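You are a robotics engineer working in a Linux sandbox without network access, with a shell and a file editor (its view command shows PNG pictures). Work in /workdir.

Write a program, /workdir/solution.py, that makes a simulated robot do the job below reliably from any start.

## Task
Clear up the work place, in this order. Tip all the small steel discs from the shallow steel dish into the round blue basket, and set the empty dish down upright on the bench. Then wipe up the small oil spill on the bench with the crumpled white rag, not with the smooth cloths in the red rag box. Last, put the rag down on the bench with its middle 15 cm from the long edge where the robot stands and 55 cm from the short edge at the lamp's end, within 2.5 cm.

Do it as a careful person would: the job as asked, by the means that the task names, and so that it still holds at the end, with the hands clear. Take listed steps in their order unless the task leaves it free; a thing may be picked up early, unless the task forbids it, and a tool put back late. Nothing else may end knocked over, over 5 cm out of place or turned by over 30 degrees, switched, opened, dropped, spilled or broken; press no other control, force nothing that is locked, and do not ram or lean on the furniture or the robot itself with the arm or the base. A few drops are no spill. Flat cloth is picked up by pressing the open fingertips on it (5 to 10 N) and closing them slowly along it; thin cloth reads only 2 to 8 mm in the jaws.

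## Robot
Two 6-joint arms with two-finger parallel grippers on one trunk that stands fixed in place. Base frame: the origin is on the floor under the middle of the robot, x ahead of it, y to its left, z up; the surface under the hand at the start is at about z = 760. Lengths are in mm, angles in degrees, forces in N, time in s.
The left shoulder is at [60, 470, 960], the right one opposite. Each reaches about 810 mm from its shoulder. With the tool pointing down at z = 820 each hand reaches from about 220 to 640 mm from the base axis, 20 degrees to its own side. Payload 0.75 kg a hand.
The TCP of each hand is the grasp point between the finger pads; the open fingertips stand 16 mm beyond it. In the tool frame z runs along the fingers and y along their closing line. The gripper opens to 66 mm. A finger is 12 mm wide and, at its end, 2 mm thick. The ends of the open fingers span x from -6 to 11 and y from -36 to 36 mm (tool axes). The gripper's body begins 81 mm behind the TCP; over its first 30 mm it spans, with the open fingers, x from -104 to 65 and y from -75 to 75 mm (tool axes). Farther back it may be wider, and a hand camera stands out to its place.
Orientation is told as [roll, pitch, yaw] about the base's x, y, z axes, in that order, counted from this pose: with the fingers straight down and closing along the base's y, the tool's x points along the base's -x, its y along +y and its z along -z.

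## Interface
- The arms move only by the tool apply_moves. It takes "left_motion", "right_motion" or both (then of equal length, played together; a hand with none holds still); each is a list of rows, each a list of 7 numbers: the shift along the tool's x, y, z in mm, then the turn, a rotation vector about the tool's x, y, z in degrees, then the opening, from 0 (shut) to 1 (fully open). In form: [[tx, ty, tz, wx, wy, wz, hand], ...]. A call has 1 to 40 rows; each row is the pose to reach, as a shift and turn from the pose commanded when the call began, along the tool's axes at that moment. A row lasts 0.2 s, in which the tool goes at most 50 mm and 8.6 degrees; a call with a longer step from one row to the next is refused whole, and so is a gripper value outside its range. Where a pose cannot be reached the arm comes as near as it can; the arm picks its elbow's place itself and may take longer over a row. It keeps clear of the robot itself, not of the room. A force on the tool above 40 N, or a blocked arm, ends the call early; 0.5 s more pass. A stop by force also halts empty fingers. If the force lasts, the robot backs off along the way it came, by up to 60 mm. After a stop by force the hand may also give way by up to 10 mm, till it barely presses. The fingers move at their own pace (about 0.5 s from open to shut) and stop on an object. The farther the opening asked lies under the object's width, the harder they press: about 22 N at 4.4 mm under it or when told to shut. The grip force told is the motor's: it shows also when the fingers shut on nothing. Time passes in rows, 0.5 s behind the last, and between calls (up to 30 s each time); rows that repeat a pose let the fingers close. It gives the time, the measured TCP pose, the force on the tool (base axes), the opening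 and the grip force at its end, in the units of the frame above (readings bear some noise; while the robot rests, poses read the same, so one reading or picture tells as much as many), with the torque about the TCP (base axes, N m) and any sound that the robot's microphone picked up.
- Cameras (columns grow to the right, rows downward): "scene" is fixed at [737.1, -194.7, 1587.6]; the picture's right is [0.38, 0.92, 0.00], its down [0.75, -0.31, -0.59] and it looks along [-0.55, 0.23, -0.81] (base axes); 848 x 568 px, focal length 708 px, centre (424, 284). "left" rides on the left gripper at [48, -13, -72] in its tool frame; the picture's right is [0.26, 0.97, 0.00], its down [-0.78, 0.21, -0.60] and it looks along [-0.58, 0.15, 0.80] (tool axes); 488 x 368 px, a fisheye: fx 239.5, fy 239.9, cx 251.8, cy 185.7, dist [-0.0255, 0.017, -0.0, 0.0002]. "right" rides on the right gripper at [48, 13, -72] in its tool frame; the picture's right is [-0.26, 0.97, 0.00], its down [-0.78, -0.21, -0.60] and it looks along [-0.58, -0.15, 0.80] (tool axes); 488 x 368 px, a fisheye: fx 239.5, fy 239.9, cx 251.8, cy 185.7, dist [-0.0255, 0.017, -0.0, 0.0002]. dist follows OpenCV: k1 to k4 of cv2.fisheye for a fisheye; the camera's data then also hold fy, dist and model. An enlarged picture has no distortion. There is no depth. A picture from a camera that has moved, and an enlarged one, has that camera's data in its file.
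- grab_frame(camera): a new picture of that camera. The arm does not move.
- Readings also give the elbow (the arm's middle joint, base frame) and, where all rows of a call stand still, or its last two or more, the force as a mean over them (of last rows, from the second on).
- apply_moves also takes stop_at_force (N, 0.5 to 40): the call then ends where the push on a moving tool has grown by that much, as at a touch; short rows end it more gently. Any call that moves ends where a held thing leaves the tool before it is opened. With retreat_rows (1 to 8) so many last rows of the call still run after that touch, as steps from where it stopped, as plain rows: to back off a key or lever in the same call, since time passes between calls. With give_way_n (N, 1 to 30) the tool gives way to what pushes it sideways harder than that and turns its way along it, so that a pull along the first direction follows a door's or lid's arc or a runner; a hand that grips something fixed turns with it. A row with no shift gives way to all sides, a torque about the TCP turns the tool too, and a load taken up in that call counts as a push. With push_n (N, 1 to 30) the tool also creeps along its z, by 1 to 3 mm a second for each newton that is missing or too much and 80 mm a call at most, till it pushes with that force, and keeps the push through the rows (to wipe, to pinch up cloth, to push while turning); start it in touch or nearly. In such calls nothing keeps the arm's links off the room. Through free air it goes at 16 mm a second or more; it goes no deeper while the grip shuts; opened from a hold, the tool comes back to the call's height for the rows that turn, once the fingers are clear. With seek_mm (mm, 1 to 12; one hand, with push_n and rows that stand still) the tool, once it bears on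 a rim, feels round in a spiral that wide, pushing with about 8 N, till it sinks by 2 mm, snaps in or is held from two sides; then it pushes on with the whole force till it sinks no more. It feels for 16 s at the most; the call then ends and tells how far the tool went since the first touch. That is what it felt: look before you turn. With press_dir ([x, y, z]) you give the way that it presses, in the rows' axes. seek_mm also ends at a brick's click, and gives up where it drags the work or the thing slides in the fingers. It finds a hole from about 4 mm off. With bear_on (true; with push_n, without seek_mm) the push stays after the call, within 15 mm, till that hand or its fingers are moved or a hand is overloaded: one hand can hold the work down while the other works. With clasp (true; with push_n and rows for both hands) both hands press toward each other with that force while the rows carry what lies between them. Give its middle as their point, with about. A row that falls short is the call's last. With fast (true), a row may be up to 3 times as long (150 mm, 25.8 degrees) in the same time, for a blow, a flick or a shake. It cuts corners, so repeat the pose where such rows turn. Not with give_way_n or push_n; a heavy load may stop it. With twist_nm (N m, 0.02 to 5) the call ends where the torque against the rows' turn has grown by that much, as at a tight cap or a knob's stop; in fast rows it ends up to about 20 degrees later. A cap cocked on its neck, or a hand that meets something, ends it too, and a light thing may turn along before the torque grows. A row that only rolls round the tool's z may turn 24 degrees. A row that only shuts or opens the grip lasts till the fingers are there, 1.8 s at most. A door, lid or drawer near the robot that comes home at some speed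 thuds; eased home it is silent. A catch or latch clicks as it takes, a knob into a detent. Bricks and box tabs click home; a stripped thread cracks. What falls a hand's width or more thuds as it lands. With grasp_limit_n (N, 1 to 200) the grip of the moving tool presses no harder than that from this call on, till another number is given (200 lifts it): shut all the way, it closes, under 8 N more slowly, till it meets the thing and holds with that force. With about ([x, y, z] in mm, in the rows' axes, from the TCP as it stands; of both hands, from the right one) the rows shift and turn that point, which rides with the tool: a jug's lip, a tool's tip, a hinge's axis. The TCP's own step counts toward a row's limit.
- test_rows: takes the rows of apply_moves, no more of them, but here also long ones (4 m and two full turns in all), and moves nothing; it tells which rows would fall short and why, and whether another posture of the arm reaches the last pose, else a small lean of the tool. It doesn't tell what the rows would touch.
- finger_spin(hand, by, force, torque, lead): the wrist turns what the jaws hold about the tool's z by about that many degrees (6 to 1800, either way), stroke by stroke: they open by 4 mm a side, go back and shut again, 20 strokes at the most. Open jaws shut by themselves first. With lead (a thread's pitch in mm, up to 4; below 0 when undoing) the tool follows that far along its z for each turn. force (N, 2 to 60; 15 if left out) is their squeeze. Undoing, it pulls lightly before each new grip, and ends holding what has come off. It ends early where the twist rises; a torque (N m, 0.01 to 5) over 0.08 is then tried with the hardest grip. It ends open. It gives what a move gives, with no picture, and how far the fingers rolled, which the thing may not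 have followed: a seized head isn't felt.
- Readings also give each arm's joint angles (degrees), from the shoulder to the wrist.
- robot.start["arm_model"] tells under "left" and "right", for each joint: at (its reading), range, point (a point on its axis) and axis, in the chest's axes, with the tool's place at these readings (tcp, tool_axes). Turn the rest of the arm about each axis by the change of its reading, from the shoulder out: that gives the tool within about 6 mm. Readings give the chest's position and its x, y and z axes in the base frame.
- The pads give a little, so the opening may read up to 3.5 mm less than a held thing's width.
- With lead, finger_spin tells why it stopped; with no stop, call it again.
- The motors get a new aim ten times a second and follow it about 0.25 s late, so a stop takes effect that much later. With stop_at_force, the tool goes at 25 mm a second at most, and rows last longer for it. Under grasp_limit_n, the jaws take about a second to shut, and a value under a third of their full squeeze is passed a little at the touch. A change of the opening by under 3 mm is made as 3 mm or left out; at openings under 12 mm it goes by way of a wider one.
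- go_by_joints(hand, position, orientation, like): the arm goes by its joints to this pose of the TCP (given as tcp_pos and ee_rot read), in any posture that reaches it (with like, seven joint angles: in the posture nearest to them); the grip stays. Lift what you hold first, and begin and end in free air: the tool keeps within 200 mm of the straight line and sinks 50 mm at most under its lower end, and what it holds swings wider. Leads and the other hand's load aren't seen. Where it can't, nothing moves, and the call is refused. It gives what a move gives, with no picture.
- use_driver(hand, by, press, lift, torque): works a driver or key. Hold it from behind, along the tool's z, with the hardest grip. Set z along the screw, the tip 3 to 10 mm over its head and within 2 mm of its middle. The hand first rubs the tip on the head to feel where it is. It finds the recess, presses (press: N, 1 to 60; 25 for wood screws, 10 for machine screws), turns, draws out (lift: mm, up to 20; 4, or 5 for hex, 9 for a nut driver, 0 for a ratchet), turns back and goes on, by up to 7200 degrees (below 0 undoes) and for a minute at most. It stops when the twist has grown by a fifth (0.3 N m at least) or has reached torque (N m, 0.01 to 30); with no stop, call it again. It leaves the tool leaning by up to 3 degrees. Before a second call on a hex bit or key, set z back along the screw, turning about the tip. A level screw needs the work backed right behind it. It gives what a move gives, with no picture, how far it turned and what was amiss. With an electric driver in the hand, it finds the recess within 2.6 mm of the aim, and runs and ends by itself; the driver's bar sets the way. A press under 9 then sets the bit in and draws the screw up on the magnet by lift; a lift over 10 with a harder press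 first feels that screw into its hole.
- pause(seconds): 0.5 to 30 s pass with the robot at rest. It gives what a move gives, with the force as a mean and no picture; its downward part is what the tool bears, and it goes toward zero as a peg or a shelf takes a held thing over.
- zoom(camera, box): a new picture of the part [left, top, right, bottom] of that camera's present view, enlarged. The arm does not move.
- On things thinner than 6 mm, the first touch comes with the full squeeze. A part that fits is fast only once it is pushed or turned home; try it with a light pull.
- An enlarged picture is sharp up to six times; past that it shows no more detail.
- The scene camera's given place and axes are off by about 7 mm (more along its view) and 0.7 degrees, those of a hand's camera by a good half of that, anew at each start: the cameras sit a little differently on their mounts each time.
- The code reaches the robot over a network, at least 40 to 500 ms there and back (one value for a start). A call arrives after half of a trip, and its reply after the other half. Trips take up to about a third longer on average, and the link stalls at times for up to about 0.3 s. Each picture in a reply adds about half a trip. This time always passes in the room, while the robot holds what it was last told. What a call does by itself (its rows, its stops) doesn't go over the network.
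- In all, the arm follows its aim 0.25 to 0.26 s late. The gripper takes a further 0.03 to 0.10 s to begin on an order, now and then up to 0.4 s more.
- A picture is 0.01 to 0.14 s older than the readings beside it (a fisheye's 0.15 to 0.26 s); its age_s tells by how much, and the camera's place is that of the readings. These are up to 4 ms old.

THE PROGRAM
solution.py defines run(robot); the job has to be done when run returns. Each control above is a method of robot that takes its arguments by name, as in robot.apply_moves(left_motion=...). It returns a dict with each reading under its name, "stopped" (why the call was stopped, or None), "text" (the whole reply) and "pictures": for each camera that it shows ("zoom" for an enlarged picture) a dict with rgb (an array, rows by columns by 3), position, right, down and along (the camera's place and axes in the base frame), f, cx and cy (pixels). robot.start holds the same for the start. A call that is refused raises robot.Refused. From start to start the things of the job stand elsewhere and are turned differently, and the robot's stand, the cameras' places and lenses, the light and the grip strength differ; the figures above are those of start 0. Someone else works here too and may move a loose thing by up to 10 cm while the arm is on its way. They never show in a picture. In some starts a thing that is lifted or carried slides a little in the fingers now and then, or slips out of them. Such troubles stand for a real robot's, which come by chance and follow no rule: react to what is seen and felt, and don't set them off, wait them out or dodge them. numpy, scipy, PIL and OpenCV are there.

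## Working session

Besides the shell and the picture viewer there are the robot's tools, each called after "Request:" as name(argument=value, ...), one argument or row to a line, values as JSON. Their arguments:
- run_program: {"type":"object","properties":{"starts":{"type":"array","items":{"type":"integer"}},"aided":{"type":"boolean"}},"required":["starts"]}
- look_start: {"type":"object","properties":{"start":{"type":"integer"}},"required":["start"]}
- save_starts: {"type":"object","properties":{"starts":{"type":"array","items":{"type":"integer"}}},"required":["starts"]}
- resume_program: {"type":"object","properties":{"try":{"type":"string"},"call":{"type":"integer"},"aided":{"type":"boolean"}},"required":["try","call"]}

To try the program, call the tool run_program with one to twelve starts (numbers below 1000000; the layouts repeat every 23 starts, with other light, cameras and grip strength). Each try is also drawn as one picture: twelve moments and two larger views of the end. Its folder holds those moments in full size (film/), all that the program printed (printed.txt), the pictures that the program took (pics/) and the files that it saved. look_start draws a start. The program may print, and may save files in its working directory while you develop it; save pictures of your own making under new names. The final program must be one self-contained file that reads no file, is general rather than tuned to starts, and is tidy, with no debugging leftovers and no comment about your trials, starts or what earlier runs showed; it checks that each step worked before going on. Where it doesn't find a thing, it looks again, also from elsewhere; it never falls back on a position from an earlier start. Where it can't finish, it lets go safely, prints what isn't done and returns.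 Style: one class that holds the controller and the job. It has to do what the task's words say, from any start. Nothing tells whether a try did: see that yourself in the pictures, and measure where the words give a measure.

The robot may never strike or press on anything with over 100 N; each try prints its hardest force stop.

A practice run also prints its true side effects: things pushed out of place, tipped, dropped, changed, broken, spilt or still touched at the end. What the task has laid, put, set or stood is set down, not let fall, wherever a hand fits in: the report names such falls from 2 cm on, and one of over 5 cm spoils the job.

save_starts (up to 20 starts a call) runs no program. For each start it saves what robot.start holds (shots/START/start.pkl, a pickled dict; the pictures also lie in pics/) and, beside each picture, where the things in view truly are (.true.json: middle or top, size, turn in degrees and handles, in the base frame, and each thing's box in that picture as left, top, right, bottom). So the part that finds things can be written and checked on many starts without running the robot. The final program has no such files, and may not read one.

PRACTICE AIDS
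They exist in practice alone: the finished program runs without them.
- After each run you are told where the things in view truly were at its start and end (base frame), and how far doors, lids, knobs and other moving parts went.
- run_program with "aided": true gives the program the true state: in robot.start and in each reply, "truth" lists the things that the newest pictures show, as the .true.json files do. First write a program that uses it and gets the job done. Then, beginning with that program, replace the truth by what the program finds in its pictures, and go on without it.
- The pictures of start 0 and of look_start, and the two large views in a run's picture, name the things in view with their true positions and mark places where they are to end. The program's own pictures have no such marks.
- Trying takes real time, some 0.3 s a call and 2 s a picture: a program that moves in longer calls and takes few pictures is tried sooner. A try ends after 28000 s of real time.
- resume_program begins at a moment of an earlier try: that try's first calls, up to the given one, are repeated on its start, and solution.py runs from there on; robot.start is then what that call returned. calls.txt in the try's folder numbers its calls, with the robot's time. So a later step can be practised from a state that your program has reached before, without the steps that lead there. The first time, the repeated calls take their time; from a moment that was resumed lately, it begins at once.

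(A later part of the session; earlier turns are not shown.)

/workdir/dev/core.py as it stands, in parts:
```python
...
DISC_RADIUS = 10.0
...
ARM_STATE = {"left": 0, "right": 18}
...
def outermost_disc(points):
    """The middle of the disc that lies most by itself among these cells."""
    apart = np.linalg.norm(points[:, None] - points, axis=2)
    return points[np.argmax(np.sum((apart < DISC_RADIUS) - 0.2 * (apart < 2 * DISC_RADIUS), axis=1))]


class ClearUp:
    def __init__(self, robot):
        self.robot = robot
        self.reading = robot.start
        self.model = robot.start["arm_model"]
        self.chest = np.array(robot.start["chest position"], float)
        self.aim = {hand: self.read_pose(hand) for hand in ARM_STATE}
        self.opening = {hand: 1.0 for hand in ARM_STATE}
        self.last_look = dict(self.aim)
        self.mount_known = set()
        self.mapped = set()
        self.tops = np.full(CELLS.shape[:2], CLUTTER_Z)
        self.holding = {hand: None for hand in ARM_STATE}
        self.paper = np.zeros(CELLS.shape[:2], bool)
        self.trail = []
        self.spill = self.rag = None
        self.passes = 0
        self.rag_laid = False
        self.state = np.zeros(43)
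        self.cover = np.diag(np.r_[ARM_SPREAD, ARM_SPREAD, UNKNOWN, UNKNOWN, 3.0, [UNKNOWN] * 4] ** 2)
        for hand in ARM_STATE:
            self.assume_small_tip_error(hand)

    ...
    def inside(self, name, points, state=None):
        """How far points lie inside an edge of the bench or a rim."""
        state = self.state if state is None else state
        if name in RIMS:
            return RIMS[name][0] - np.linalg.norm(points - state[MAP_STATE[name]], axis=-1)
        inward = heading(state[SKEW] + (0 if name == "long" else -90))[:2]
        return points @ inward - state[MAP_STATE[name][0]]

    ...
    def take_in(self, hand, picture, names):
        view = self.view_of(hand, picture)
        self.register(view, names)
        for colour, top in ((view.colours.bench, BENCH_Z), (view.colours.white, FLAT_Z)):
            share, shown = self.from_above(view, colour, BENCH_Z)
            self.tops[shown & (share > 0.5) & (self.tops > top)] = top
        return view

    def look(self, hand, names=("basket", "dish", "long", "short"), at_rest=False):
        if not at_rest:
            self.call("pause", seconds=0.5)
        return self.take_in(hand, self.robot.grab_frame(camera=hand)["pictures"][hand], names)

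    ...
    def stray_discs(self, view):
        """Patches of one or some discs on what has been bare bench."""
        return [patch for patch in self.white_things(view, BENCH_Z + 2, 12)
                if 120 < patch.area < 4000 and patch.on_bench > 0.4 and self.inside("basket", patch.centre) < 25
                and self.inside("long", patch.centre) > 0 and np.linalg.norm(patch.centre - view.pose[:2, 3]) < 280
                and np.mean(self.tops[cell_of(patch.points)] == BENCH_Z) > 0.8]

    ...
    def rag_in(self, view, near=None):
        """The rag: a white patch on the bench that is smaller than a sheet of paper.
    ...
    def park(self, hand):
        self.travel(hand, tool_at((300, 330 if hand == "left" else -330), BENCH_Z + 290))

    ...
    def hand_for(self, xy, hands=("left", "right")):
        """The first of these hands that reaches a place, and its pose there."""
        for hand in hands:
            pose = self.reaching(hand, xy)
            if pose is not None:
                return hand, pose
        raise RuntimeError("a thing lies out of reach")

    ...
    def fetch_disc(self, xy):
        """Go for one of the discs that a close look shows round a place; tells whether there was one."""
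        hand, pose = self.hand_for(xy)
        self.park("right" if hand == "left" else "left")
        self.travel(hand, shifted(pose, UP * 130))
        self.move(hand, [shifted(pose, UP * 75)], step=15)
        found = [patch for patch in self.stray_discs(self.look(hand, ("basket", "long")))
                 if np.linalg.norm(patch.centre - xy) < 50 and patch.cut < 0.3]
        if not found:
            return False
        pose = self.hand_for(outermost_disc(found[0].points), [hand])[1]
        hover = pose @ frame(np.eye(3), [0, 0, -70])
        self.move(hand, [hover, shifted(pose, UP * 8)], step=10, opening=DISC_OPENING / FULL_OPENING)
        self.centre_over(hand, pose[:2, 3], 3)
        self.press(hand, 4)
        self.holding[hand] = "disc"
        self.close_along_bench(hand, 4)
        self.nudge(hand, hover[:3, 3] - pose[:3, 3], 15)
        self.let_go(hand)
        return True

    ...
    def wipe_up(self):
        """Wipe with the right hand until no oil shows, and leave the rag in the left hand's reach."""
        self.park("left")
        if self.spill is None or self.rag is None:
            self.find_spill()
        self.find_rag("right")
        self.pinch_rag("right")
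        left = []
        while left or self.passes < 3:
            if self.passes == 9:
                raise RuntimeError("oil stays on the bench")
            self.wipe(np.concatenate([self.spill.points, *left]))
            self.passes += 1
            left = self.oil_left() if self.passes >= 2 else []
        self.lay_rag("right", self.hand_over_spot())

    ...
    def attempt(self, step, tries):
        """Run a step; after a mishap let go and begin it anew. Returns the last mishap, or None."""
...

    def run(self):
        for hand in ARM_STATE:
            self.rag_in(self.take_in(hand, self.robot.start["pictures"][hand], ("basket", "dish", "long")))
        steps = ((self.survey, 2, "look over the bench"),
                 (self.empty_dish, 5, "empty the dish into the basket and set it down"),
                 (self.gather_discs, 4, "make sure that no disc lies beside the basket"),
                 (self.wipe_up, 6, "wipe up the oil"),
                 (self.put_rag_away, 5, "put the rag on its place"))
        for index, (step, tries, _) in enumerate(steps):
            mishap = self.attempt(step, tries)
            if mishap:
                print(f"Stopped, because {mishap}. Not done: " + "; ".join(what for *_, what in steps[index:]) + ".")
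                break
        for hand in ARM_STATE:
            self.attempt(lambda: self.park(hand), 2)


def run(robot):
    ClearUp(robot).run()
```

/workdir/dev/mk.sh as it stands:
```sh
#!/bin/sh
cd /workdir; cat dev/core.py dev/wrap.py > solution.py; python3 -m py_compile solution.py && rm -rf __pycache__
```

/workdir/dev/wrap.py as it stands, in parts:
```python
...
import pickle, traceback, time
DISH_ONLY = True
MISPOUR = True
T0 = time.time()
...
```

```bash
cd /workdir && for r in 017_start28 017_start30; do echo $r; grep -E "strays|MISHAP|press<|nudge<fetch|lay_disc_in<|thud" runs/$r/log.txt | sed -n '3,200p' | grep -v "set_jaws<lay" | sed -E 's/read \[[^]]*\]//; s/\[ *[0-9]+\]//; s/  +/ /g' | cut -c1-120 | awk 'NR<=62'; done
```

```text
017_start28
#33 51.8 press<set_dish_down l true [421.4 483.8 787.8] F [-12. -4. 10.] w 1.9 33.1 
# strays [([365.0, 33.0], 236), ([377.0, 54.0], 248)]
# strays [([299.0, 38.0], 276), ([319.0, 86.0], 636), ([341.0, 54.0], 664), ([340.0, -4.0], 292), ([366.0, 33.0], 316), 
#50 76.5 press<fetch_disc l true [336.7 62.8 773.8] F [-1. 2. 13.] w 35.5 0.1 
#51 79.8 press<close_along_bench l true [336.1 62.3 773.9] F [-3. 3. 10.] w 18.6 26.0 
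#52 81.5 nudge<fetch_disc l true [331.9 69.6 817.3] F [-1. 2. -9.] w 18.9 26.3 
#54 85.5 lay_disc_in<let_go l true [441.9 39.6 798.7] F [ 4. -5. 4.] w 18.6 25.8 
# strays [([299.0, 38.0], 280), ([314.0, 88.0], 636), ([340.0, -5.0], 292), ([345.0, 45.0], 316), ([366.0, 33.0], 316), 
#64 100.4 press<fetch_disc l true [340. -3.4 774.1] F [ 5. -8. 15.] w 34.9 0.1 
#65 103.5 press<close_along_bench l true [339.8 -3.8 774.2] F [-8. 13. 8.] w 18.6 32.0 
#66 105.1 nudge<fetch_disc l true [335.8 4.4 812.7] F [-2. 4. -8.] w 18.6 31.9 
#68 109.6 lay_disc_in<let_go l true [440.8 38. 797.1] F [ 6. -5. 4.] w 18.6 32.0 
# strays [([299.0, 38.0], 276), ([314.0, 88.0], 628), ([346.0, 45.0], 324), ([366.0, 33.0], 316), ([378.0, 53.0], 292)]
#78 123.9 press<fetch_disc l true [345.4 44.7 774.2] F [ 0. -1. 13.] w 35.8 0.0 
#79 127.4 press<close_along_bench l true [345.3 44.4 774.2] F [-4. 4. 10.] w 18.6 33.2 
#80 129.0 nudge<fetch_disc l true [341.6 52.3 817.4] F [-2. 3. -9.] w 18.6 33.2 
#82 133.8 lay_disc_in<let_go l true [445.9 39.3 798.9] F [ 5. -5. 5.] w 18.6 32.8 
# strays [([299.0, 37.0], 284), ([314.0, 88.0], 604), ([366.0, 33.0], 292), ([377.0, 53.0], 296)]
#92 148.1 press<fetch_disc l true [363. 32. 780.9] F [-0. -3. 8.] w 35.8 0.6 
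#93 151.9 press<close_along_bench l true [361.5 32.6 774. ] F [-3. 2. 11.] w 0.0 25.9 
#94 153.6 nudge<fetch_disc l true [359.5 41.3 813.9] F [-2. 2. -8.] w 0.0 25.6 
# strays [([299.0, 37.0], 272), ([313.0, 88.0], 608), ([376.0, 45.0], 580)]
#104 166.9 press<fetch_disc l true [375.3 53.9 777. ] F [-14. 13. 9.] w 35.8 0.4 
#105 170.2 press<close_along_bench l true [377.7 51.9 776.9] F [-8. 7. 10.] w 0.0 26.3 
#106 171.9 nudge<fetch_disc l true [373.6 64.1 822.6] F [ 10. -13. -5.] w 0.0 26.0 
# strays [([298.0, 37.0], 272), ([313.0, 88.0], 620), ([378.0, 48.0], 468)]
#115 184.5 press<fetch_disc l true [377.9 44.6 783.9] F [-0. -0. 8.] w 36.2 0.0 
#116 188.3 press<close_along_bench l true [379.7 44.3 776.6] F [-4. 4. 8.] w 0.0 26.0 
#117 190.0 nudge<fetch_disc l true [374.2 52.4 817.9] F [-2. 3. -8.] w 0.0 25.7 
# strays [([301.0, 36.0], 188), ([313.0, 88.0], 620), ([377.0, 50.0], 488)]
#126 201.7 press<fetch_disc l true [376.5 44.7 775.1] F [ 0. -1. 12.] w 36.2 0.6 
#127 204.4 press<close_along_bench l true [380.1 49.4 775. ] F [ 2. 2. 10.] w 17.6 33.2 
#128 206.1 nudge<fetch_disc l true [372.2 54.5 784.8] F [ 5. -6. 1.] w 0.0 25.9 stopped in row 3 (left hand): the held t
MISHAP gather_discs stopped in row 3 (left hand): the held thing left the tool; the commanded pose is now the measured o
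# strays [([317.0, 97.0], 212), ([376.0, 53.0], 244), ([414.0, 36.0], 244)]
# strays [([314.0, 87.0], 624), ([377.0, 54.0], 276), ([413.0, 37.0], 264)]
#141 223.2 press<fetch_disc l true [315.4 99.3 775.6] F [-2. 5. 14.] w 35.8 0.1 
#142 226.2 press<close_along_bench l true [313.3 96.4 775.5] F [-1. 0. 10.] w 18.6 28.7 
#143 227.9 nudge<fetch_disc l true [311.1 103.6 822.9] F [-2. 2. -8.] w 18.6 28.9 
#145 232.8 lay_disc_in<let_go l true [491.3 -4. 796.4] F [ 5. -4. 5.] w 18.6 28.8 
# strays [([312.0, 75.0], 296), ([377.0, 53.0], 276), ([414.0, 36.0], 260)]
#155 247.5 press<fetch_disc l true [312.7 74.3 775.8] F [ 5. -6. 15.] w 35.5 0.1 
#156 250.6 press<close_along_bench l true [310.6 73.1 775.7] F [-2. 2. 10.] w 18.6 30.5 
#157 252.2 nudge<fetch_disc l true [308.2 80.6 823.4] F [-3. 3. -8.] w 18.6 30.2 
#159 257.2 lay_disc_in<let_go l true [492.6 -4.2 797.1] F [ 4. -5. 4.] w 18.6 30.4 
# strays [([377.0, 53.0], 284), ([414.0, 36.0], 264)]
# strays [([299.0, 35.0], 300), ([377.0, 53.0], 296), ([414.0, 36.0], 276)]
#175 277.6 press<fetch_disc l true [377.2 54.6 775.1] F [-0. -2. 10.] w 35.8 0.0 
#176 281.1 press<close_along_bench l true [375.8 53.2 774.9] F [-6. 6. 8.] w 18.6 29.4 
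#177 282.8 nudge<fetch_disc l true [371.8 60.8 817.3] F [-3. 2. -9.] w 18.6 29.5 
#179 286.9 lay_disc_in<let_go l true [491.5 -3.1 798.3] F [ 4. -5. 5.] w 18.6 30.0 
# strays [([299.0, 35.0], 296), ([414.0, 36.0], 272)]
#189 301.7 press<fetch_disc l true [412. 35.9 785.2] F [ 2. -2. 8.] w 35.8 0.0 
#190 304.8 press<close_along_bench l true [410.6 37. 776.3] F [-1. 0. 14.] w 0.0 25.8 
#191 306.4 nudge<fetch_disc l true [405.8 43.6 812.7] F [-2. 4. -8.] w 0.0 25.8 
# strays [([299.0, 35.0], 308), ([414.0, 36.0], 276)]
#202 321.1 press<fetch_disc l true [414.8 35.9 775. ] F [-14. 15. 11.] w 35.5 0.0 
#203 324.2 press<close_along_bench l true [414.2 32.7 775. ] F [-6. 4. 9.] w 18.6 29.3 
#204 325.8 nudge<fetch_disc l true [413.5 39.6 814.9] F [-3. 3. -8.] w 18.6 29.3 
#206 330.2 lay_disc_in<let_go l true [490.9 -5.1 798.1] F [ 2. -2. 4.] w 18.6 29.3 
# strays [([299.0, 35.0], 308)]
# strays []
017_start30
#32 63.7 press<set_dish_down l true [460.7 466.3 788.3] F [-10. -2. 6.] w 1.9 30.7 
# strays [([273.0, 117.0], 300), ([306.0, 57.0], 1820)]
# strays [([274.0, 116.0], 292), ([306.0, 55.0], 1876)]
#49 91.9 press<fetch_disc l true [274.6 116.6 775.5] F [-2. 4. 19.] w 36.3 1.5 
#50 95.6 press<close_along_bench l true [272.7 116.1 775.4] F [ 1. -3. 10.] w 18.6 29.9 
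#51 97.5 nudge<fetch_disc l true [270.2 122.7 826.9] F [-1. 1. -8.] w 18.6 29.5 
#53 102.7 lay_disc_in<let_go l true [431.1 42.4 799.5] F [ 3. -4. 4.] w 18.6 30.6 
# strays [([287.0, -61.0], 584), ([306.0, 56.0], 1872)]
# strays [([308.0, 56.0], 1800)]
#69 129.5 press<fetch_disc l true [297.8 27.9 778.7] F [ 1. -2. 10.] w 35.6 0.0 
#70 133.4 press<close_along_bench l true [298.5 28.4 778. ] F [-1. 4. 10.] w 0.0 23.4 
#71 135.3 nudge<fetch_disc l true [294.1 35.7 818. ] F [ 0. 1. -8.] w 0.0 23.4 
# strays [([307.0, 55.0], 2000)]
#80 150.2 press<fetch_disc l true [299.9 80.8 776. ] F [-1. -1. 15.] w 36.0 0.1 
#81 154.4 press<close_along_bench l true [300. 79.5 776. ] F [-4. 4. 10.] w 18.6 26.6 
#82 156.3 nudge<fetch_disc l true [296.6 87.4 821.3] F [-1. 1. -8.] w 18.6 26.9 
#84 160.9 lay_disc_in<let_go l true [431.7 42.3 798.2] F [ 3. -4. 4.] w 18.6 26.2 
# strays [([308.0, 49.0], 1656)]
#94 178.6 press<fetch_disc l true [319.2 71.9 779.3] F [-1. 2. 11.] w 35.8 0.1 
#95 182.1 press<close_along_bench l true [317.9 70.2 779.1] F [ 2. -8. 10.] w 0.0 23.1 
#96 184.0 nudge<fetch_disc l true [316.1 79.7 823.3] F [ 0. 1. -8.] w 0.0 23.5 
# strays [([303.0, 39.0], 1032), ([316.0, 74.0], 668)]
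#105 198.2 press<fetch_disc l true [317.3 45. 779.5] F [-6. 8. 8.] w 36.1 0.6 
#106 202.2 press<close_along_bench l true [320.2 46.7 778.9] F [-2. 7. 10.] w 0.0 23.3 
#107 204.1 nudge<fetch_disc l true [314.5 52.6 821.6] F [-1. 1. -9.] w 0.0 23.7 
# strays [([293.0, 35.0], 696), ([306.0, 61.0], 532), ([318.0, 39.0], 304), ([322.0, 82.0], 316)]
#116 219.0 press<fetch_disc l true [288.5 42.2 778.5] F [-2. 5. 10.] w 35.8 0.0 
#117 222.6 press<close_along_bench l true [287.6 40. 778.6] F [-3. 5. 8.] w 18.6 30.1 
#118 224.5 nudge<fetch_disc l true [283.8 48.8 821.1] F [-0. 2. -8.] w 18.5 29.9 
#120 229.3 lay_disc_in<let_go l true [431.3 40.8 795.3] F [ 2. -4. 4.] w 18.5 30.0 
# strays [([298.0, 28.0], 340), ([307.0, 62.0], 516), ([318.0, 39.0], 296), ([322.0, 83.0], 324)]
#130 247.3 press<fetch_disc l true [297.4 29. 778.8] F [-1. 3. 10.] w 36.1 0.6 
#131 250.8 press<close_along_bench l true [296.9 28. 777.6] F [-2. 2. 8.] w 18.4 28.4 
#132 252.8 nudge<fetch_disc l true [293.2 36.1 822. ] F [-1. 0. -8.] w 18.4 28.5 
MISHAP gather_discs stopped in row 2 (left hand): the held thing left the tool; the commanded pose is now the measured o
# strays [([309.0, 56.0], 1472)]
# strays [([311.0, 56.0], 1488)]
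#146 275.6 press<fetch_disc l true [321. 80. 778.2] F [-1. 2. 12.] w 35.5 0.1 
#147 278.8 press<close_along_bench l true [319.5 78.5 776.6] F [ 1. -4. 9.] w 0.0 23.1 
#148 280.7 nudge<fetch_disc l true [316.2 86. 823.9] F [-1. 1. -8.] w 0.0 23.3 
# strays [([308.0, 41.0], 696), ([309.0, 64.0], 372), ([323.0, 83.0], 300)]
#157 295.6 press<fetch_disc l true [319.6 39.6 778.6] F [-2. 3. 12.] w 36.5 1.8 
#158 298.8 press<close_along_bench l true [320.2 40.9 778.7] F [-3. 7. 9.] w 0.0 23.7 
#159 300.7 nudge<fetch_disc l true [317.6 45.3 821.6] F [ 0. 1. -8.] w 0.0 23.9 
# strays [([292.0, 33.0], 352), ([309.0, 50.0], 380), ([321.0, 32.0], 308), ([322.0, 83.0], 304)]
#168 315.9 press<fetch_disc l true [291. 32.5 778.4] F [ 0. -0. 10.] w 36.3 0.7 
#169 319.2 press<close_along_bench l true [290.6 32.7 776.3] F [-1. 4. 9.] w 18.6 26.9 
#170 321.1 nudge<fetch_disc l true [286.6 40.1 820.7] F [-0. 0. -9.] w 19.2 0.2 
#172 326.0 lay_disc_in<let_go l true [431.6 41.3 798.7] F [ 3. -3. 5.] w 18.6 26.7 
# strays [([309.0, 50.0], 328), ([321.0, 33.0], 328), ([322.0, 83.0], 308)]
#182 343.5 press<fetch_disc l true [307.5 50. 777. ] F [ 3. -4. 12.] w 35.0 0.1 
#183 346.9 press<close_along_bench l true [305.4 47.1 776.9] F [ 1. -4. 7.] w 18.9 30.0 
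#184 348.8 nudge<fetch_disc l true [303. 55.6 821.5] F [-1. 1. -8.] w 18.9 29.8 
#186 353.7 lay_disc_in<let_go l true [431.7 39.7 796.8] F [-4. 5. 4.] w 18.7 30.2 
# strays [([321.0, 32.0], 296), ([322.0, 83.0], 304)]
#196 371.7 press<fetch_disc l true [319.8 33.8 777. ] F [-2. 5. 11.] w 35.2 0.2 
#197 375.0 press<close_along_bench l true [319.5 33.4 777. ] F [-5. 9. 8.] w 18.6 26.4 
#198 376.9 nudge<fetch_disc l true [316.1 40. 818.7] F [-1. 1. -8.] w 18.6 26.0 
#200 380.5 lay_disc_in<let_go l true [365.5 37.5 885.8] F [-7. 10. -2.] w 0.0 21.8 stopped in row 4 (left hand): the hel
MISHAP gather_discs stopped in row 4 (left hand): the held thing left the tool; the commanded pose is now the measured o
# strays [([320.0, 83.0], 256)]
# strays [([323.0, 83.0], 284)]
```

```bash
cd /workdir/dev && python3 - <<'E'
s=open('core.py').read()
def rep(a,b,n=1):
    global s
    assert s.count(a)>=1,a
    assert n is None or s.count(a)==n,(a,s.count(a))
    s=s.replace(a,b)
def swap(first,nxt,new):
    global s
    a=s.index(first); b=s.index(nxt,a); s=s[:a]+new+s[b:]
rep('''        found = [patch for patch in self.stray_discs(self.look(hand, ("basket", "long")))
                 if np.linalg.norm(patch.centre - xy) < 50 and patch.cut < 0.3]
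        if not found:
            return False
        pose = self.hand_for(outermost_disc(found[0].points), [hand])[1]
''','''        discs = [outermost_disc(patch.points) for patch in self.stray_discs(self.look(hand, ("basket", "long")))
                 if np.linalg.norm(patch.centre - xy) < 50 and patch.cut < 0.3]
        free = [disc for disc in discs if self.inside("basket", disc) < -DISC_RADIUS]
        if not free:
            if discs:
                self.undone.add("put in a disc that lies under the basket's rim")
            return False
        pose = self.hand_for(free[0], [hand])[1]
''')
rep('''        self.trail = []
''','''        self.trail = []
        self.undone = set()
''')
rep('''            if self.passes == 9:
                raise RuntimeError("oil stays on the bench")
''','''            if self.passes >= 9:
                self.undone.add("wipe off a last trace of oil")
                break
''')
swap('    def run(self):','def run(robot):','''    def run(self):
        for hand in ARM_STATE:
            self.rag_in(self.take_in(hand, self.robot.start["pictures"][hand], ("basket", "dish", "long")))
        steps = ((self.survey, 2, "look over the bench"),
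                 (self.empty_dish, 5, "empty the dish into the basket and set it down"),
                 (self.gather_discs, 5, "make sure that no disc lies beside the basket"),
                 (self.wipe_up, 6, "wipe up the oil"),
                 (self.put_rag_away, 6, "put the rag on its place"))
        for index, (step, tries, _) in enumerate(steps):
            mishap = self.attempt(step, tries)
            if mishap:
                print(f"Stopped: {mishap}.")
                self.undone.update(what for *_, what in steps[index:])
                break
        for hand in ARM_STATE:
            self.attempt(lambda: self.park(hand), 2)
        if self.undone:
            print("Not done: " + "; ".join(sorted(self.undone)) + ".")


''')
open('core.py','w').write(s)
w=open('wrap.py').read()
w=w.replace("DISH_ONLY = True","DISH_ONLY = False").replace("MISPOUR = True","MISPOUR = False")
open('wrap.py','w').write(w)
E
sh mk.sh
```

```text
(no output)
```

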